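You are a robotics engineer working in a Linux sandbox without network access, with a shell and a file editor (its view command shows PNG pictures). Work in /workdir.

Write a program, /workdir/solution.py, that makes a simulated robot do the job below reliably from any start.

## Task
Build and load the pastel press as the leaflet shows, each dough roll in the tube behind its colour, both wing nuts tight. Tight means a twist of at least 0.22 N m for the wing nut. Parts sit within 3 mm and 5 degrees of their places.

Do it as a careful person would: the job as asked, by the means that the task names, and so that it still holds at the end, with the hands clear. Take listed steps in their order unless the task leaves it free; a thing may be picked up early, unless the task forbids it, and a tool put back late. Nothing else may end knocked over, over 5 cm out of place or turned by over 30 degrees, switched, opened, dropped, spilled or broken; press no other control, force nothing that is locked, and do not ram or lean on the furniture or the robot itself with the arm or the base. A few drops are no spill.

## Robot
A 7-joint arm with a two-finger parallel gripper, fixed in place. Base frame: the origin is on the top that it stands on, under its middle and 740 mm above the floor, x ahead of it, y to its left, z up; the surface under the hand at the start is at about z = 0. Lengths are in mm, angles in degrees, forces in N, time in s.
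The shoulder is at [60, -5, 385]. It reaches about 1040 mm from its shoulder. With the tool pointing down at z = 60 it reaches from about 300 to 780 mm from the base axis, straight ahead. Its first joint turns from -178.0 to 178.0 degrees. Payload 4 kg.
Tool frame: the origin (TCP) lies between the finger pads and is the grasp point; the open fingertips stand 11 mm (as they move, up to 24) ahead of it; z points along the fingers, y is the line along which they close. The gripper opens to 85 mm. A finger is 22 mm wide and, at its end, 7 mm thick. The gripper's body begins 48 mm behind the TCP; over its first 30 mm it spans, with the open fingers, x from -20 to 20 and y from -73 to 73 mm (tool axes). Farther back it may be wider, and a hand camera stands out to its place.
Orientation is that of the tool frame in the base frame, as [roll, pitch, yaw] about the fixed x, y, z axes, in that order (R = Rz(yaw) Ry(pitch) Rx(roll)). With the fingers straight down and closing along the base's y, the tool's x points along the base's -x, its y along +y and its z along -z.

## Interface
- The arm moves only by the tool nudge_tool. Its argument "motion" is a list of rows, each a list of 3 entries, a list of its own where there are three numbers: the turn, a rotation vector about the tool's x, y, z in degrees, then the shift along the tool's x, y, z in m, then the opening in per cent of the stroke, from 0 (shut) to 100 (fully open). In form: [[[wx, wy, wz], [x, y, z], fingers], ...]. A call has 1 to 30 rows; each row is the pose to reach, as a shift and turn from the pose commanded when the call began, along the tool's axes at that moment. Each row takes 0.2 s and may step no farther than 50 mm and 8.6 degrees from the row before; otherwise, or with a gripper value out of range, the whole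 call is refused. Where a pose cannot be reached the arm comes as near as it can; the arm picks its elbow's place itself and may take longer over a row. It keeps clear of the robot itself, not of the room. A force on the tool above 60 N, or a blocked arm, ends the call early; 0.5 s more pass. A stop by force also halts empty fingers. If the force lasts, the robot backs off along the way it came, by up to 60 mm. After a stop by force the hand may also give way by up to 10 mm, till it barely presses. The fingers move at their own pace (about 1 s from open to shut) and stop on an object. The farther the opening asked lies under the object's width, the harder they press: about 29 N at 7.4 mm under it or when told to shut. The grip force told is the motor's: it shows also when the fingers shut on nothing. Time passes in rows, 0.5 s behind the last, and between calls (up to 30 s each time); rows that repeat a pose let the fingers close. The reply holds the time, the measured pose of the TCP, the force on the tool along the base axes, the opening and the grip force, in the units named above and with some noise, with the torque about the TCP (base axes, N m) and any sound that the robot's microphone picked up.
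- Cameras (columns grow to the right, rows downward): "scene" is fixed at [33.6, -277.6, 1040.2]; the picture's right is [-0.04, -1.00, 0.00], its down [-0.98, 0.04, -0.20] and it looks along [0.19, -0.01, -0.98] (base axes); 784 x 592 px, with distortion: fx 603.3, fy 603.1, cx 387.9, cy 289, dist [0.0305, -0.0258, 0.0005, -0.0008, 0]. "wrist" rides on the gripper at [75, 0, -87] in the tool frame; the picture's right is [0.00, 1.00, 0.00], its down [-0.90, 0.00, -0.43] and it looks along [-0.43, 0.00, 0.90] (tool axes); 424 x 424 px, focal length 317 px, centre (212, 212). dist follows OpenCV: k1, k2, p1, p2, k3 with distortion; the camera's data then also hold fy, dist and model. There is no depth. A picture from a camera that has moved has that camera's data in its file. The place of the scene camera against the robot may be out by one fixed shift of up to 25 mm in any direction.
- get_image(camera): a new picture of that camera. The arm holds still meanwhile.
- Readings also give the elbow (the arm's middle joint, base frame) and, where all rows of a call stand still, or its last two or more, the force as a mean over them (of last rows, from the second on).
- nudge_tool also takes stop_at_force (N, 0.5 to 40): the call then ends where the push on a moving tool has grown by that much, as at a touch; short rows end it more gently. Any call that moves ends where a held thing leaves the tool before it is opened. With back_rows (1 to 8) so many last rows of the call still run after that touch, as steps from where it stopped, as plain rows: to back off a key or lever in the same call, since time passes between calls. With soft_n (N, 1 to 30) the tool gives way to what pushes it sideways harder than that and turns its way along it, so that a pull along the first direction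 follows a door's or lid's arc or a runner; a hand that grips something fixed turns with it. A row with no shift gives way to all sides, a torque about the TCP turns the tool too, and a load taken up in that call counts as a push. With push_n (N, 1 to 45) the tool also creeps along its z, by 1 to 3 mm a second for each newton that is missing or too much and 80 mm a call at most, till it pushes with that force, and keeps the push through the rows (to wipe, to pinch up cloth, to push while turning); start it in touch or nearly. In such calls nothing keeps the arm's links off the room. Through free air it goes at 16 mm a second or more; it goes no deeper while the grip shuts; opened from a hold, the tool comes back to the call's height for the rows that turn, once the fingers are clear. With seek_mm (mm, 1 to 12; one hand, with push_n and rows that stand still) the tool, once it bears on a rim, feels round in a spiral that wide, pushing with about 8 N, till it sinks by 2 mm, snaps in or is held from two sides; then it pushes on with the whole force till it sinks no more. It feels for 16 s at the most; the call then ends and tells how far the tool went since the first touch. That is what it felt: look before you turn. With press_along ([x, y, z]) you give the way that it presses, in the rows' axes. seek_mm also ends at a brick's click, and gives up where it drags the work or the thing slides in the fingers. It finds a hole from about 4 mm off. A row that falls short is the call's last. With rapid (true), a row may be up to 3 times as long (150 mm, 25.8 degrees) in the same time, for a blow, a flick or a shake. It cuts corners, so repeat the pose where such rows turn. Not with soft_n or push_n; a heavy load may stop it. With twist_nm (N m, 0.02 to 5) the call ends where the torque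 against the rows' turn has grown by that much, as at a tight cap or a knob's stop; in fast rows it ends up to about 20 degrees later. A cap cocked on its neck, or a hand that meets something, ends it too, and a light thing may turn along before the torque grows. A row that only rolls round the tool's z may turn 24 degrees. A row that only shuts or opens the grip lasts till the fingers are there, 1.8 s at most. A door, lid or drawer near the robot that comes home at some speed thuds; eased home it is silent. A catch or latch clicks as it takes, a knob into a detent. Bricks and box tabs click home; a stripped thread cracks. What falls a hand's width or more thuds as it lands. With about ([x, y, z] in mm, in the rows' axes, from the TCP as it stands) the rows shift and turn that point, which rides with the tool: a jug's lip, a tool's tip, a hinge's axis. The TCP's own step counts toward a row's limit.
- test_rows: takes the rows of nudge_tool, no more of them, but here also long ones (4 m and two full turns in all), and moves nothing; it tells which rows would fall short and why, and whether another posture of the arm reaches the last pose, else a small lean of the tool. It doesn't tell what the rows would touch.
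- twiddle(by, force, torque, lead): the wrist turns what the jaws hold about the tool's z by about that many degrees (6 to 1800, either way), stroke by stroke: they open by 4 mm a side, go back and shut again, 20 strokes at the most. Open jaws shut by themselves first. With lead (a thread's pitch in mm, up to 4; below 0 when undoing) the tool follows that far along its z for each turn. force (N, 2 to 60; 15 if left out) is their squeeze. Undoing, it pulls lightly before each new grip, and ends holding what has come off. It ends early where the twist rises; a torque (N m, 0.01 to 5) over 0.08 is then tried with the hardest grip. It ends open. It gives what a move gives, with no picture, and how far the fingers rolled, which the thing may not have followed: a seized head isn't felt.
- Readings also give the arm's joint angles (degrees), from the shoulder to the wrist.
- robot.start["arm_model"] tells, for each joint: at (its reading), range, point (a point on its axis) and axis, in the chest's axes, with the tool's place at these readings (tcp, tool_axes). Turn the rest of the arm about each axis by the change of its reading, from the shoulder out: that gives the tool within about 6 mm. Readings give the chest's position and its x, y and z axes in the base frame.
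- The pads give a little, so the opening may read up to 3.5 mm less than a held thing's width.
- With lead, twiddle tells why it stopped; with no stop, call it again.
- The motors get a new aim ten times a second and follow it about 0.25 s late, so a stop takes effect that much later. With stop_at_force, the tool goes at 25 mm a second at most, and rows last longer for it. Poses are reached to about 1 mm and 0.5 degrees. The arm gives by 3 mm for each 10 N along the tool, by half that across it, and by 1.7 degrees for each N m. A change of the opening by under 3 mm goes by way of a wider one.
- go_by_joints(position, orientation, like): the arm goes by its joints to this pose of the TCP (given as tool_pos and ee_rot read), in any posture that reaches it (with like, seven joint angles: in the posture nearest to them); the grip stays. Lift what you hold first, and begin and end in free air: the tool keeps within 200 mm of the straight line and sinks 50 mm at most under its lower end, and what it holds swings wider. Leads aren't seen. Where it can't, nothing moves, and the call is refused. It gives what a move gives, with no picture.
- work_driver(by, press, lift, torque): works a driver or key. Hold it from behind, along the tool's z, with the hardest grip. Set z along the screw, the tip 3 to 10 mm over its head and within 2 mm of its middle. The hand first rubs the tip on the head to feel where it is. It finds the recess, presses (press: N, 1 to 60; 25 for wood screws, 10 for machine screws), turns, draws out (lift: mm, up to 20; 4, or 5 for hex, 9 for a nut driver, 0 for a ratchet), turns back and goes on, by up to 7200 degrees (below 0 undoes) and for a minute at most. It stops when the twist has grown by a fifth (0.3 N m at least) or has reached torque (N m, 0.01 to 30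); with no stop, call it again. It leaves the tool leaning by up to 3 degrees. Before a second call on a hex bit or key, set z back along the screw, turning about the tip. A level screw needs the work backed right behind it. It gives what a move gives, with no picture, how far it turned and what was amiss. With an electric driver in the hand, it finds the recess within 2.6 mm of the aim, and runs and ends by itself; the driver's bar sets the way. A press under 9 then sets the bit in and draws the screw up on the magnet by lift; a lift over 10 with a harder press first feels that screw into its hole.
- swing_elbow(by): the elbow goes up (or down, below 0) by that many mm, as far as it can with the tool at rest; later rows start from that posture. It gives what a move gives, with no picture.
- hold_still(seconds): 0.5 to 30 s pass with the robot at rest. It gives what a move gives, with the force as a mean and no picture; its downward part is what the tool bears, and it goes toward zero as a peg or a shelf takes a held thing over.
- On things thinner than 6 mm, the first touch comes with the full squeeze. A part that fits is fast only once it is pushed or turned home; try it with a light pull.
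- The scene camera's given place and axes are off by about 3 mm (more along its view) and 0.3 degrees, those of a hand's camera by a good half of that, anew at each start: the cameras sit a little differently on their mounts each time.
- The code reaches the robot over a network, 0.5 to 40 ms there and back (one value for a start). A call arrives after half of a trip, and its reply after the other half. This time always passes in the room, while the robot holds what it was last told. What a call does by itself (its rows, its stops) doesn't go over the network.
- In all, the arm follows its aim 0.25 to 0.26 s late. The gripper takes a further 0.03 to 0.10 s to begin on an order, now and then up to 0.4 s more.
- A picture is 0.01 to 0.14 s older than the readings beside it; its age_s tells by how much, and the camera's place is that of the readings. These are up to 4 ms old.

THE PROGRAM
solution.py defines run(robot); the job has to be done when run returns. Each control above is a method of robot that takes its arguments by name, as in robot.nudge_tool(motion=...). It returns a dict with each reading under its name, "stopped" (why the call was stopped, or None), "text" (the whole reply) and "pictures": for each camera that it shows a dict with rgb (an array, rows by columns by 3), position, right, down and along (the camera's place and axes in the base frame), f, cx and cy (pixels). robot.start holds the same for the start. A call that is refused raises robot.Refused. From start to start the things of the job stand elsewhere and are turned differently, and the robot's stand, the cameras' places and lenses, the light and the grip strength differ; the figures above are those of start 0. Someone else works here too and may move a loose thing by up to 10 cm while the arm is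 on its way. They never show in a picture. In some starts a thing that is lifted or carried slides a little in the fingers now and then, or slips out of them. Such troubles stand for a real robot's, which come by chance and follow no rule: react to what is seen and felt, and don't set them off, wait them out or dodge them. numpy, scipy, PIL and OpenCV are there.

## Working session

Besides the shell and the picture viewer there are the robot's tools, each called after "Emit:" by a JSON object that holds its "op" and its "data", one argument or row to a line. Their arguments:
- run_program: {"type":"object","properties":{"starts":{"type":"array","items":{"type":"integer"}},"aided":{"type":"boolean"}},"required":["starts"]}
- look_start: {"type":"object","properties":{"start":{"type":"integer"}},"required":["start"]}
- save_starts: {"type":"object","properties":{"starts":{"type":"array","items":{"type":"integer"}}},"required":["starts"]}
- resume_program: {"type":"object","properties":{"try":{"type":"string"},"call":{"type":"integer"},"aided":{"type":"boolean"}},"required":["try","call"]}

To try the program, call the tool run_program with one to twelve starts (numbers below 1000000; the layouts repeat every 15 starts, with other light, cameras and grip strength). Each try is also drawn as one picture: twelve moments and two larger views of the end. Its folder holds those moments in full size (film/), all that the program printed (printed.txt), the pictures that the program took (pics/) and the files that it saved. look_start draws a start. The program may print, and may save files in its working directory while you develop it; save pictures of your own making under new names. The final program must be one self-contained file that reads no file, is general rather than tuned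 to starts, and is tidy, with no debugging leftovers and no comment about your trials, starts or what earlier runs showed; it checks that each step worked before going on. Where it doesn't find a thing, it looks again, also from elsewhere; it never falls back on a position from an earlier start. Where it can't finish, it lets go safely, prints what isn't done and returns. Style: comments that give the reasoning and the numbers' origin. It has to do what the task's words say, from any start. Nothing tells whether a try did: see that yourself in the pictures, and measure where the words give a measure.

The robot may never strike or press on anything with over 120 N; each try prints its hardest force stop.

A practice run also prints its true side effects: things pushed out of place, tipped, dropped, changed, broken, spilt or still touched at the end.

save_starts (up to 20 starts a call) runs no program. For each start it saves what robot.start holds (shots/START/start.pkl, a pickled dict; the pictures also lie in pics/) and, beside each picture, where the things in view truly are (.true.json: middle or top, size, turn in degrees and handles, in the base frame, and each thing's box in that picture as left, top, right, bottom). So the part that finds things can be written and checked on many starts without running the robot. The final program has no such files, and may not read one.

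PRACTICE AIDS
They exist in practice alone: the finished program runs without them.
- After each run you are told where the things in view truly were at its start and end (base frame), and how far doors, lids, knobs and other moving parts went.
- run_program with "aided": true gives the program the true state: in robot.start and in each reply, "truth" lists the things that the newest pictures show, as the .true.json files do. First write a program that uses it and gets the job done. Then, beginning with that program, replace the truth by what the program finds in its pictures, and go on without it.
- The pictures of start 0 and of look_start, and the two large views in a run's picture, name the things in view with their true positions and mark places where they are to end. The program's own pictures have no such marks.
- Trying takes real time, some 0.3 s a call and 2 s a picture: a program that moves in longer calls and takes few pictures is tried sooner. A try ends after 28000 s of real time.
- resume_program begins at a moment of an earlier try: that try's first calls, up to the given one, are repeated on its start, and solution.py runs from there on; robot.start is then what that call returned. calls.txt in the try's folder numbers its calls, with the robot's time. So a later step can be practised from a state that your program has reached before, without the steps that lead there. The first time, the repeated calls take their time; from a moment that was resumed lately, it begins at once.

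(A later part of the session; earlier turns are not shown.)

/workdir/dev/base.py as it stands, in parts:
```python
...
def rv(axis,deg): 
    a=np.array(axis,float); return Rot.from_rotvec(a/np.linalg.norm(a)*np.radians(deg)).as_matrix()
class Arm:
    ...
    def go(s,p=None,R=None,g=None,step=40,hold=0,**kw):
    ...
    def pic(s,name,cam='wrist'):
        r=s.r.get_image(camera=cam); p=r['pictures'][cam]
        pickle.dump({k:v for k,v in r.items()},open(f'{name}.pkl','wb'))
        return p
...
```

View /workdir/v/a.png

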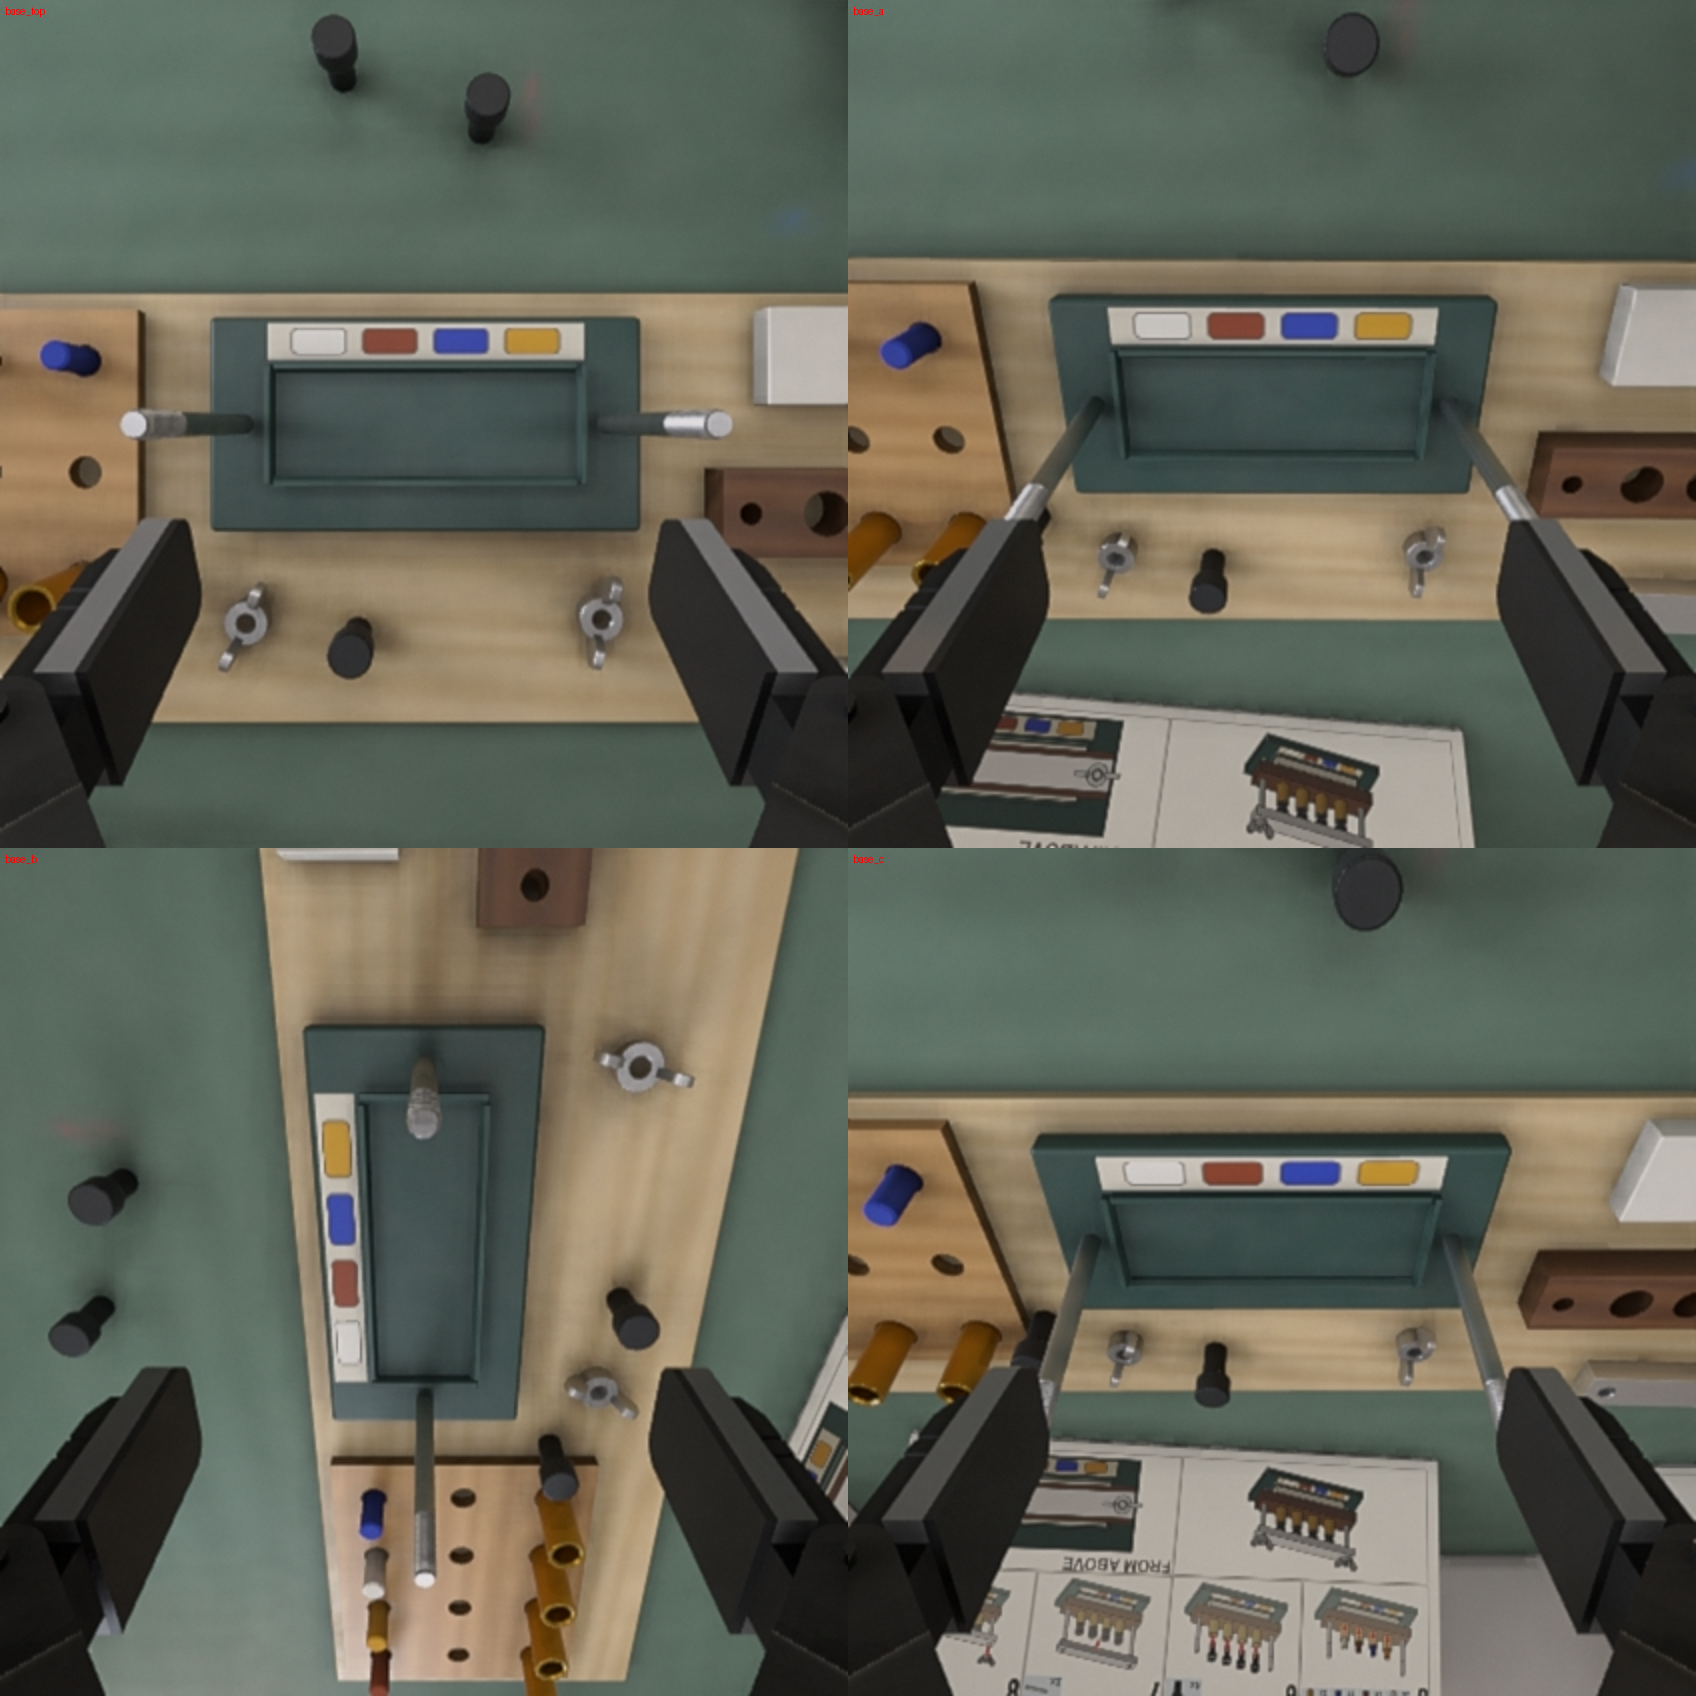

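View /workdir/v/b.png

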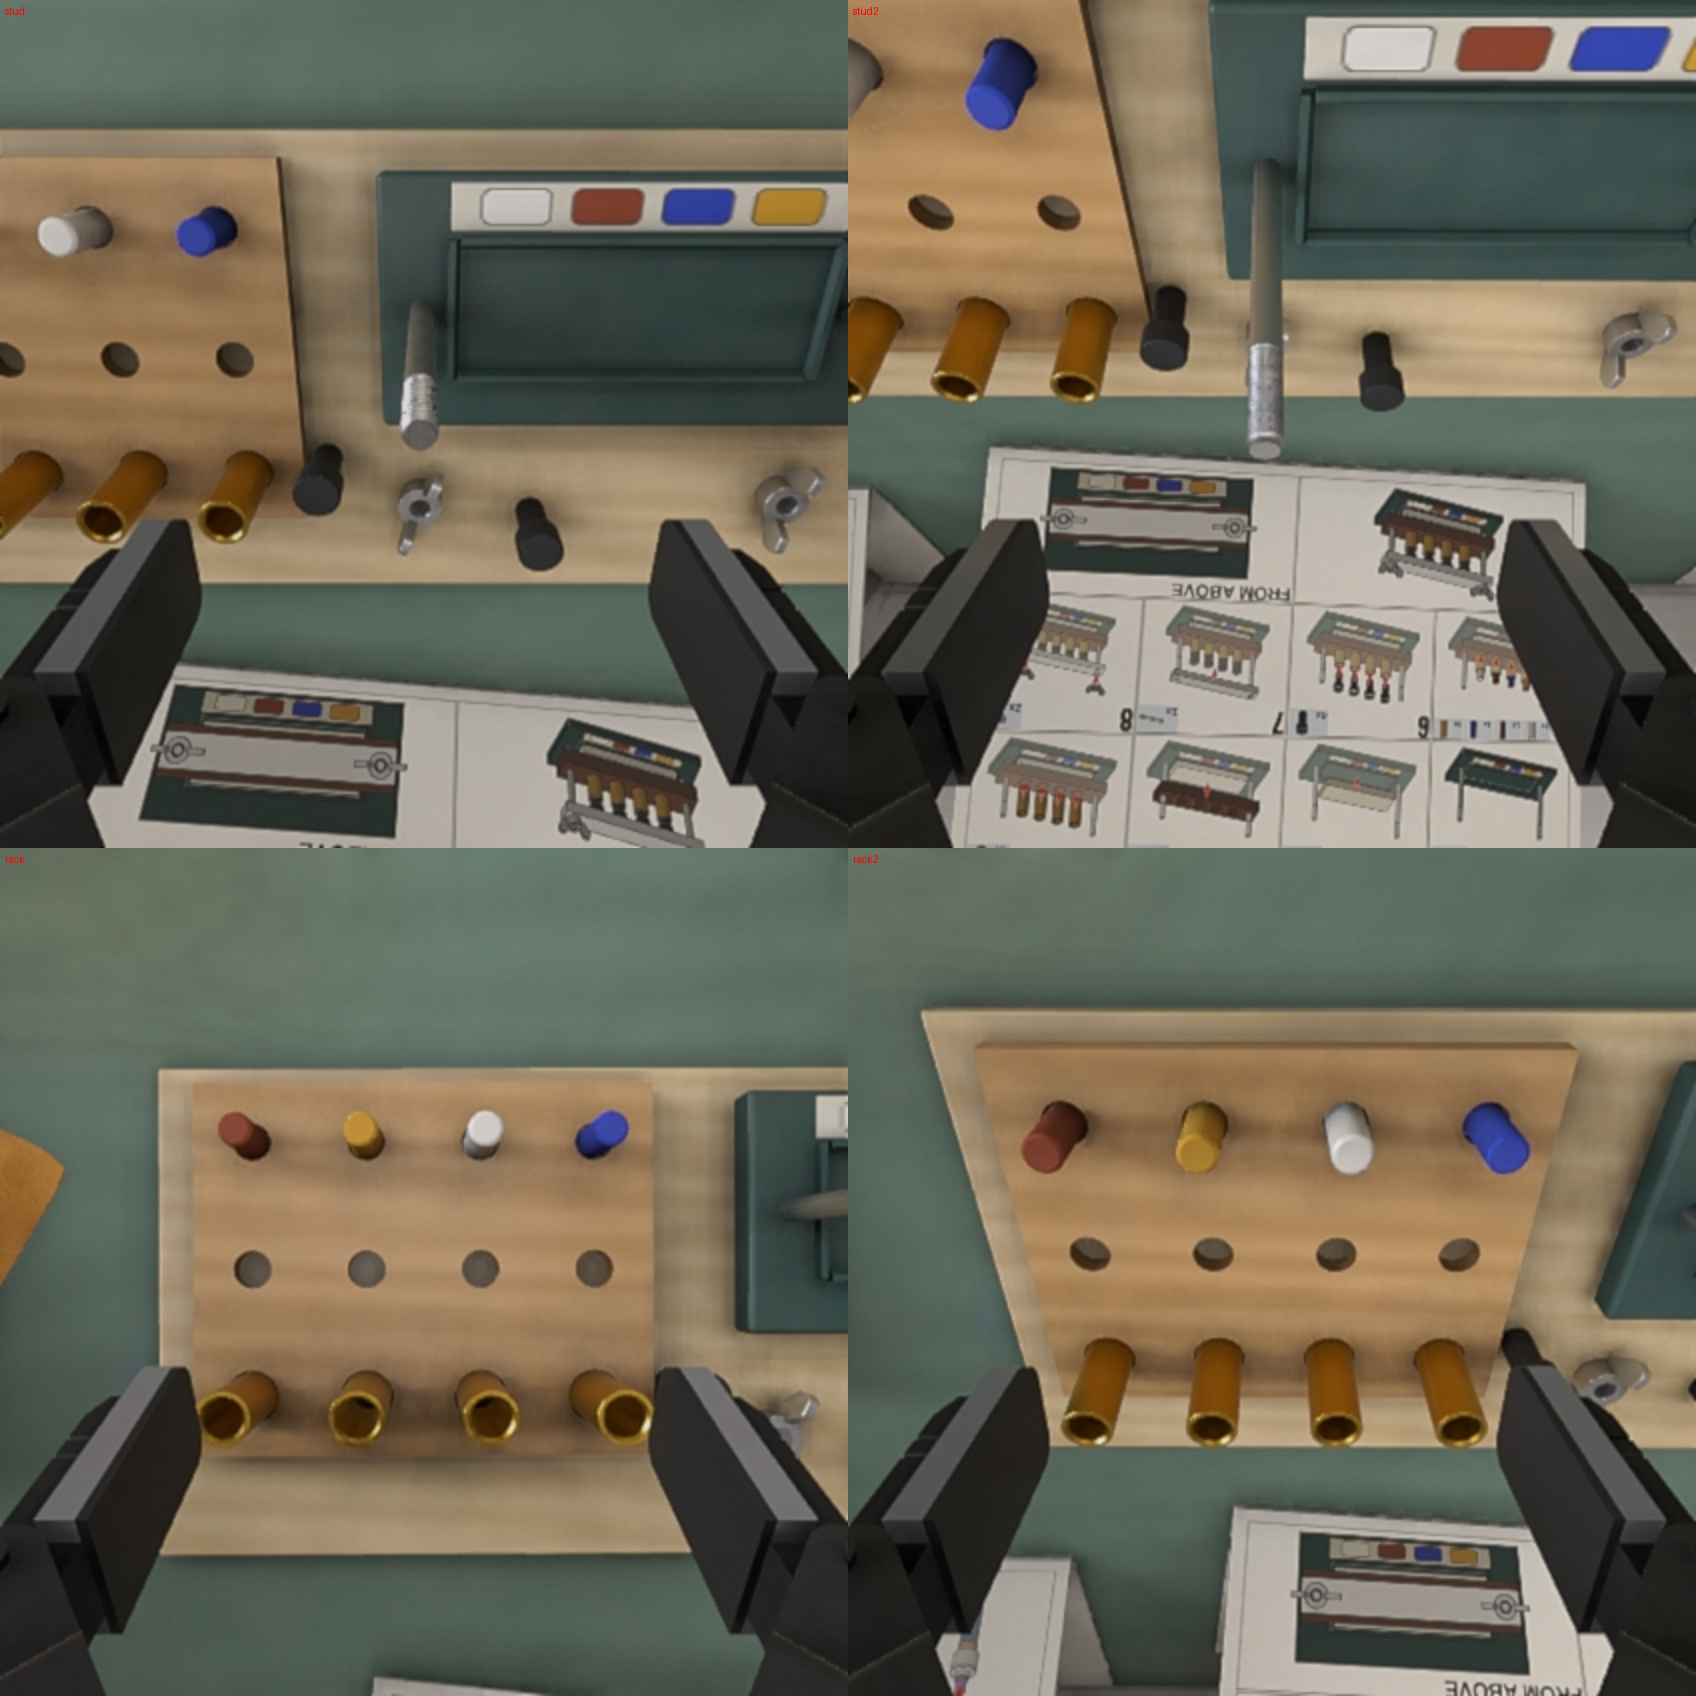

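View /workdir/v/c.png

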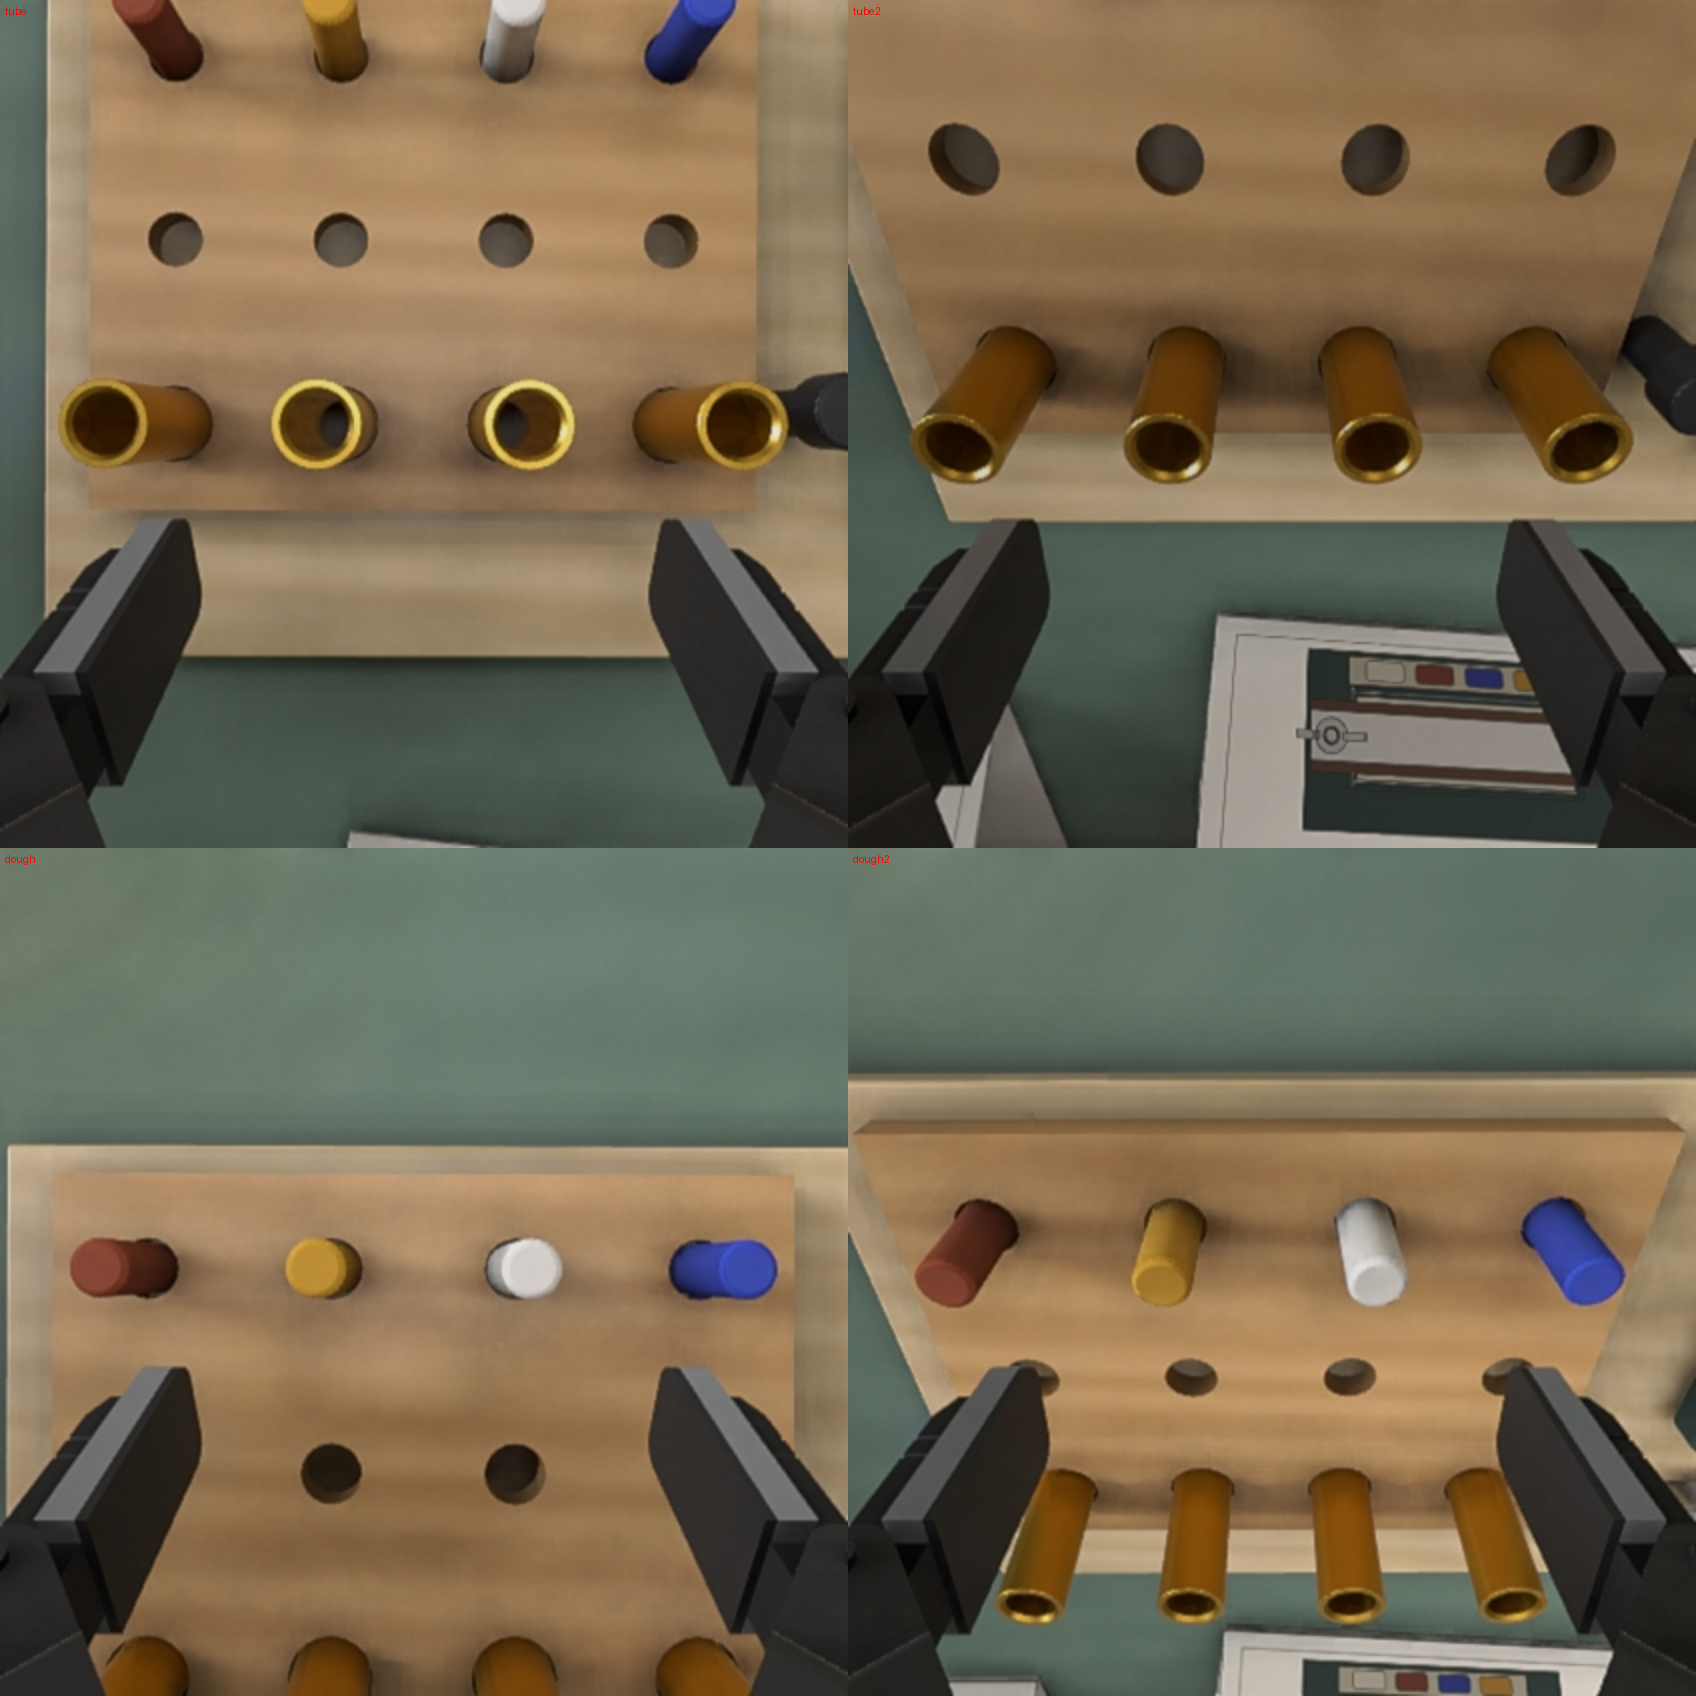

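View /workdir/v/d.png

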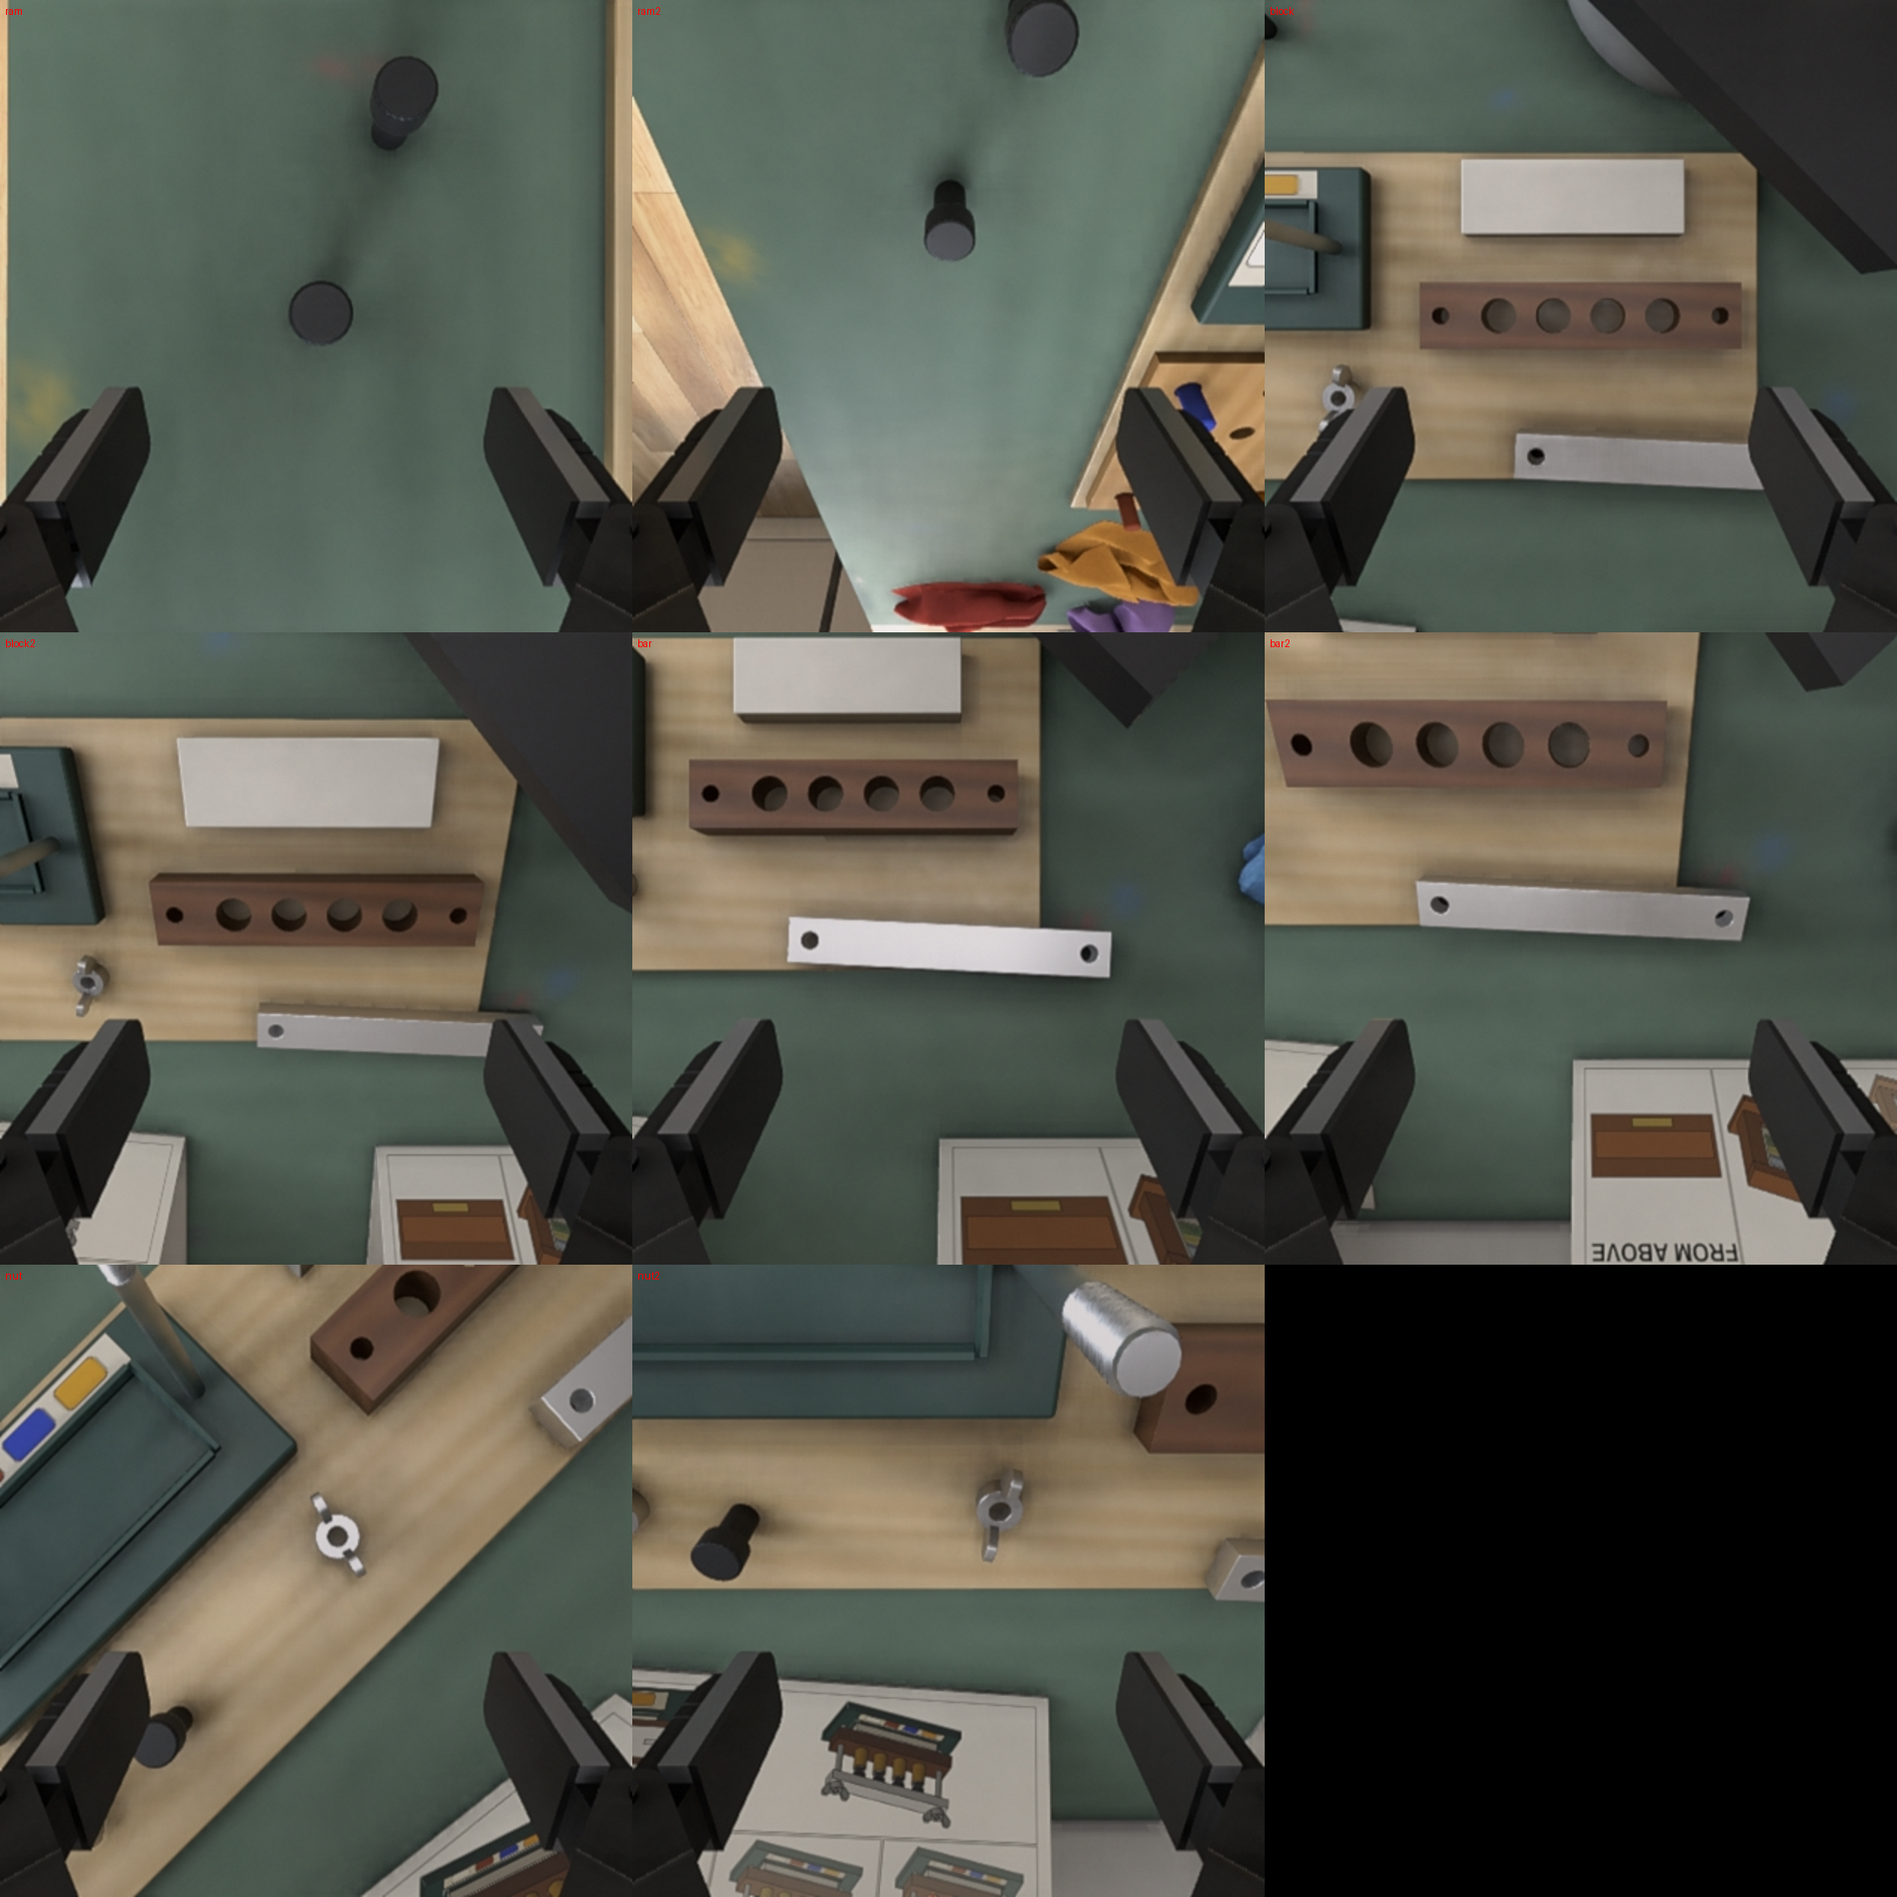

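```bash
cd /workdir; cat dev/base.py > solution.py; cat >> solution.py <<'EOF'
def run(robot):
    a=Arm(robot)
    sc=robot.start['pictures']['scene']
    C=np.array(sc['position']); al=np.array(sc['along'])
    t=C+al*480; t[2]-=90
    print(t)
    a.go([t[0],t[1]+60,t[2]])
    hd=np.degrees(np.arctan2(al[1],al[0]))
    # the tool's z across the line of sight, so that the hand is seen squarely
    up=-np.array(sc['down']); rt=np.array(sc['right'])
    for i,(yaw,g) in enumerate(((0,100),(0,0),(0,26),(0,60),(-90,100),(-180,100))):
        z=-up; x=al.copy(); y=np.cross(z,x); R=np.c_[x,y,z]@rv([0,0,1],yaw+180)
        u,_,v=np.linalg.svd(R);R=u@v
        p=C+al*520-up*130
        try:
            r=robot.go_by_joints(position=list(p),orientation=list(Rot.from_matrix(R).as_euler('xyz',degrees=True)))
            a.p=p;a.R=R
            print(r['text'])
        except robot.Refused as e: print('ref',e)
        a.go(g=g,hold=6)
        print(a.last['text'])
        a.pic(f'hand{i}','scene'); a.pic(f'handw{i}')
    print(robot.test_rows(motion=[[[0,0,0],[0,0,0.9],100]]))
EOF
```

```text
(no output)
```

Emit:
{"op": "run_program", "data": {
  "starts": [5],
  "aided": true
}}

```text
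start 5: the program ran to its end; ended at 31 s after 26 calls; force stops 0; side effects: none; picture: runs/005_start5/film.png
truly, at the start (base frame, mm): pastel press base middle [331.0, -204.0, 74.0], turned -14.0 degrees; plaster slab middle [199.0, 58.0, 16.0], turned -45.0 degrees; mould block middle [252.0, 118.0, 19.0], turned -45.0 degrees; pressure bar middle [303.0, 197.0, 16.0], turned -29.0 degrees; mould tube middle [585.0, -161.0, 36.0], turned -45.0 degrees; yellow dough roll middle [576.0, -316.0, 27.0], turned -45.0 degrees; ram middle [526.0, -444.0, 20.0], turned -52.0 degrees; mould tube middle [622.0, -197.0, 36.0], turned -45.0 degrees; blue dough roll middle [503.0, -243.0, 27.0], turned -45.0 degrees; ram middle [564.0, -400.0, 20.0], turned -139.0 degrees; mould tube middle [658.0, -234.0, 36.0], turned -45.0 degrees; brown dough roll middle [613.0, -353.0, 27.0], turned -45.0 degrees; ram middle [651.0, -129.0, 28.0], turned -46.0 degrees; mould tube middle [695.0, -271.0, 36.0], turned -45.0 degrees; white dough roll middle [540.0, -279.0, 27.0], turned -45.0 degrees; ram middle [773.0, -155.0, 20.0], turned -99.0 degrees
truly, at the end (base frame, mm): pastel press base middle [331.0, -204.0, 74.0], turned -14.0 degrees; plaster slab middle [199.0, 58.0, 16.0], turned -45.0 degrees; mould block middle [252.0, 118.0, 19.0], turned -45.0 degrees; pressure bar middle [303.0, 197.0, 16.0], turned -29.0 degrees; mould tube middle [585.0, -161.0, 36.0], turned -45.0 degrees; yellow dough roll middle [576.0, -316.0, 27.0], turned -45.0 degrees; ram middle [526.0, -444.0, 20.0], turned -52.0 degrees; mould tube middle [622.0, -197.0, 36.0], turned -45.0 degrees; blue dough roll middle [503.0, -243.0, 27.0], turned -45.0 degrees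; ram middle [564.0, -400.0, 20.0], turned -139.0 degrees; mould tube middle [658.0, -234.0, 36.0], turned -45.0 degrees; brown dough roll middle [613.0, -353.0, 27.0], turned -45.0 degrees; ram middle [651.0, -129.0, 28.0], turned -46.0 degrees; mould tube middle [695.0, -271.0, 36.0], turned -45.0 degrees; white dough roll middle [540.0, -279.0, 27.0], turned -45.0 degrees; ram middle [773.0, -155.0, 20.0], turned -99.0 degrees
the shoulder); short by 500.0 mm and 0.0 degrees; no clear posture reaches the last pose from here)', 'would fall short': 'row 1 (row 1: joint 4 at its end (1 is at the shoulder); short by 500.0 mm and 0.0 degrees; no clear posture reaches the last pose from here)', 'truth': [{'name': 'pastel press base', 'centre': [331.0, -204.0, 74.0], 'size': [220.0, 110.0, 140.0], 'yaw': -14.0, 'tilt': 2, 'foot_top_z': [0.0, 149.0]}, {'name': 'plaster slab', 'centre': [199.0, 58.0, 16.0], 'size': [150.0, 50.0, 16.0], 'yaw': -45.0, 'tilt': 0, 'foot_top_z': [8.0, 24.0]}, {'name': 'mould block', 'centre': [252.0, 118.0, 19.0], 'size': [212.0, 44.0, 22.0], 'yaw': -45.0, 'tilt': 0, 'foot_top_z': [8.0, 30.0]}, {'name': 'pressure bar', 'centre': [303.0, 197.0, 16.0], 'size': [212.0, 30.0, 16.0], 'yaw': -29.0, 'tilt': 0, 'foot_top_z': [8.0, 24.0]}, {'name': 'mould tube', 'centre': [585.0, -161.0, 36.0], 'size': [22.0, 22.0, 55.0], 'yaw': -45.0, 'tilt': 0, 'foot_top_z': [8.0, 63.0]}, {'name': 'yellow dough roll', 'centre': [576.0, -316.0, 27.0], 'size': [15.0, 15.0, 38.0], 'yaw': -45.0, 'tilt': 0, 'foot_top_z': [8.0, 46.0]}, {'name': 'ram', 'centre': [526.0, -444.0, 20.0], 'size': [22.0, 22.0, 40.0], 'yaw': -52.0, 'tilt': 0, 'foot_top_z': [0.0, 40.0]}, {'name': 'mould tube', 'centre': [622.0, -197.0, 36.0], 'size': [22.0, 22.0, 55.0], 'yaw': -45.0, 'tilt': 0, 'foot_top_z':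 [8.0, 63.0]}, {'name': 'blue dough roll', 'centre': [503.0, -243.0, 27.0], 'size': [15.0, 15.0, 38.0], 'yaw': -45.0, 'tilt': 0, 'foot_top_z': [8.0, 46.0]}, {'name': 'ram', 'centre': [564.0, -400.0, 20.0], 'size': [22.0, 22.0, 40.0], 'yaw': -139.0, 'tilt': 0, 'foot_top_z': [0.0, 40.0]}, {'name': 'mould tube', 'centre': [658.0, -234.0, 36.0], 'size': [22.0, 22.0, 55.0], 'yaw': -45.0, 'tilt': 0, 'foot_top_z': [8.0, 63.0]}, {'name': 'brown dough roll', 'centre': [613.0, -353.0, 27.0], 'size': [15.0, 15.0, 38.0], 'yaw': -45.0, 'tilt': 0, 'foot_top_z': [8.0, 46.0]}, {'name': 'ram', 'centre': [651.0, -129.0, 28.0], 'size': [22.0, 22.0, 40.0], 'yaw': -46.0, 'tilt': 0, 'foot_top_z': [8.0, 48.0]}, {'name': 'mould tube', 'centre': [695.0, -271.0, 36.0], 'size': [22.0, 22.0, 55.0], 'yaw': -45.0, 'tilt': 0, 'foot_top_z': [8.0, 63.0]}, {'name': 'white dough roll', 'centre': [540.0, -279.0, 27.0], 'size': [15.0, 15.0, 38.0], 'yaw': -45.0, 'tilt': 0, 'foot_top_z': [8.0, 46.0]}, {'name': 'ram', 'centre': [773.0, -155.0, 20.0], 'size': [22.0, 22.0, 40.0], 'yaw': -99.0, 'tilt': 180, 'foot_top_z': [0.0, 40.0]}], 'pictures': {}}
```

```bash
cd /workdir; python3 -c "
import json
for s in range(15):
    t=json.load(open(f'shots/{s}/pics/000_scene.true.json'))['things']
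    print(s,[(x['name'].split()[-1],x['tilt']) for x in t if x['tilt']>0])
"; cut -c1-200 runs/005_start5/printed.txt | head -50; python3 -c "
import pickle
from PIL import Image
W=Image.new('RGB',(784*2,592*3))
for i in range(6):
    p=pickle.load(open(f'runs/005_start5/hand{i}.pkl','rb'))['pictures']['scene']['rgb']
    W.paste(Image.fromarray(p),((i%2)*784,(i//2)*592))
W.save('v/a.png')"
```

```text
0 [('base', 2)]
1 [('slab', 4)]
2 []
3 [('slab', 5)]
4 [('base', 1)]
5 [('base', 2), ('ram', 180)]
6 [('base', 1), ('slab', 5), ('ram', 82)]
7 [('ram', 83)]
8 [('base', 2)]
9 [('ram', 83)]
10 [('base', 3), ('ram', 180)]
11 [('base', 1)]
12 [('base', 2), ('slab', 9)]
13 [('base', 1)]
14 [('base', 1), ('block', 16)]
[ 395.2  -511.41  315.05]
t: 5.8
tool_pos: [391.7, -574.8, 285.2]
ee_rot: [-179.7, -44.6, -93.9]
contact_force: [0.1, 0.3, 0.9]
wrist_torque: [0.02, -0.01, -0.04]
grip_width: 85.4
finger_force: 0.0
joint angles: [-23.2, 42.5, 37.7, 94.1, 22.1, 18.7, -67.1]
elbow: [322.8, -116.7, 694.3]
chest position: [0.1, -0.0, 384.8]
chest axes: [[1.0, 0.0, 0.0], [0.0, 1.0, 0.0], [0.0, 0.0, 1.0]]
t: 7.7
tool_pos: [391.6, -574.8, 284.8]
ee_rot: [-179.7, -44.6, -93.9]
contact_force: [0.6, 0.3, -0.3]
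mean force: [0.0, 0.21, 0.17]
wrist_torque: [0.03, 0.02, 0.0]
grip_width: 85.4
finger_force: 0.1
joint angles: [-23.3, 42.5, 37.7, 94.1, 22.1, 18.7, -67.1]
elbow: [321.5, -121.5, 692.0]
joints allow a turn about the tool's z of: [180.0, -280.0]
chest position: [0.1, -0.0, 384.8]
chest axes: [[1.0, 0.0, 0.0], [0.0, 1.0, 0.0], [0.0, 0.0, 1.0]]
t: 8.5
tool_pos: [391.5, -574.8, 284.8]
ee_rot: [-179.7, -44.6, -93.9]
contact_force: [0.4, 0.7, 0.4]
wrist_torque: [-0.02, 0.02, 0.0]
grip_width: 85.4
finger_force: 0.1
joint angles: [-23.3, 42.5, 37.7, 94.1, 22.1, 18.7, -67.1]
elbow: [321.5, -121.5, 692.0]
chest position: [0.1, -0.0, 384.8]
chest axes: [[1.0, 0.0, 0.0], [0.0, 1.0, 0.0], [0.0, 0.0, 1.0]]
t: 11.4
tool_pos: [391.3, -574.2, 284.8]
ee_rot: [-180.0, -44.9, -93.4]
contact_force: [-0.3, -0.5, -0.3]
mean force: [0.04, -0.22, -0.14]
wrist_torque: [0.01, -0.02, 0.0]
grip_width: 0.0
finger_force: 23.3
joint angles: [-22.6, 42.7, 38.4, 94.5, 22.4, 18.2, -67.4]
elbow: [323.9, -116.6, 691.6]
joints allow a turn about the tool's z of: [180.0, -280.0]
chest position: [0.1, -0.0, 384.8]
chest axes: [[1.0, 0.0, 0.0], [0.0, 1.0, 0.0], [0.0, 0.0, 1.0]]
t: 12.2
```

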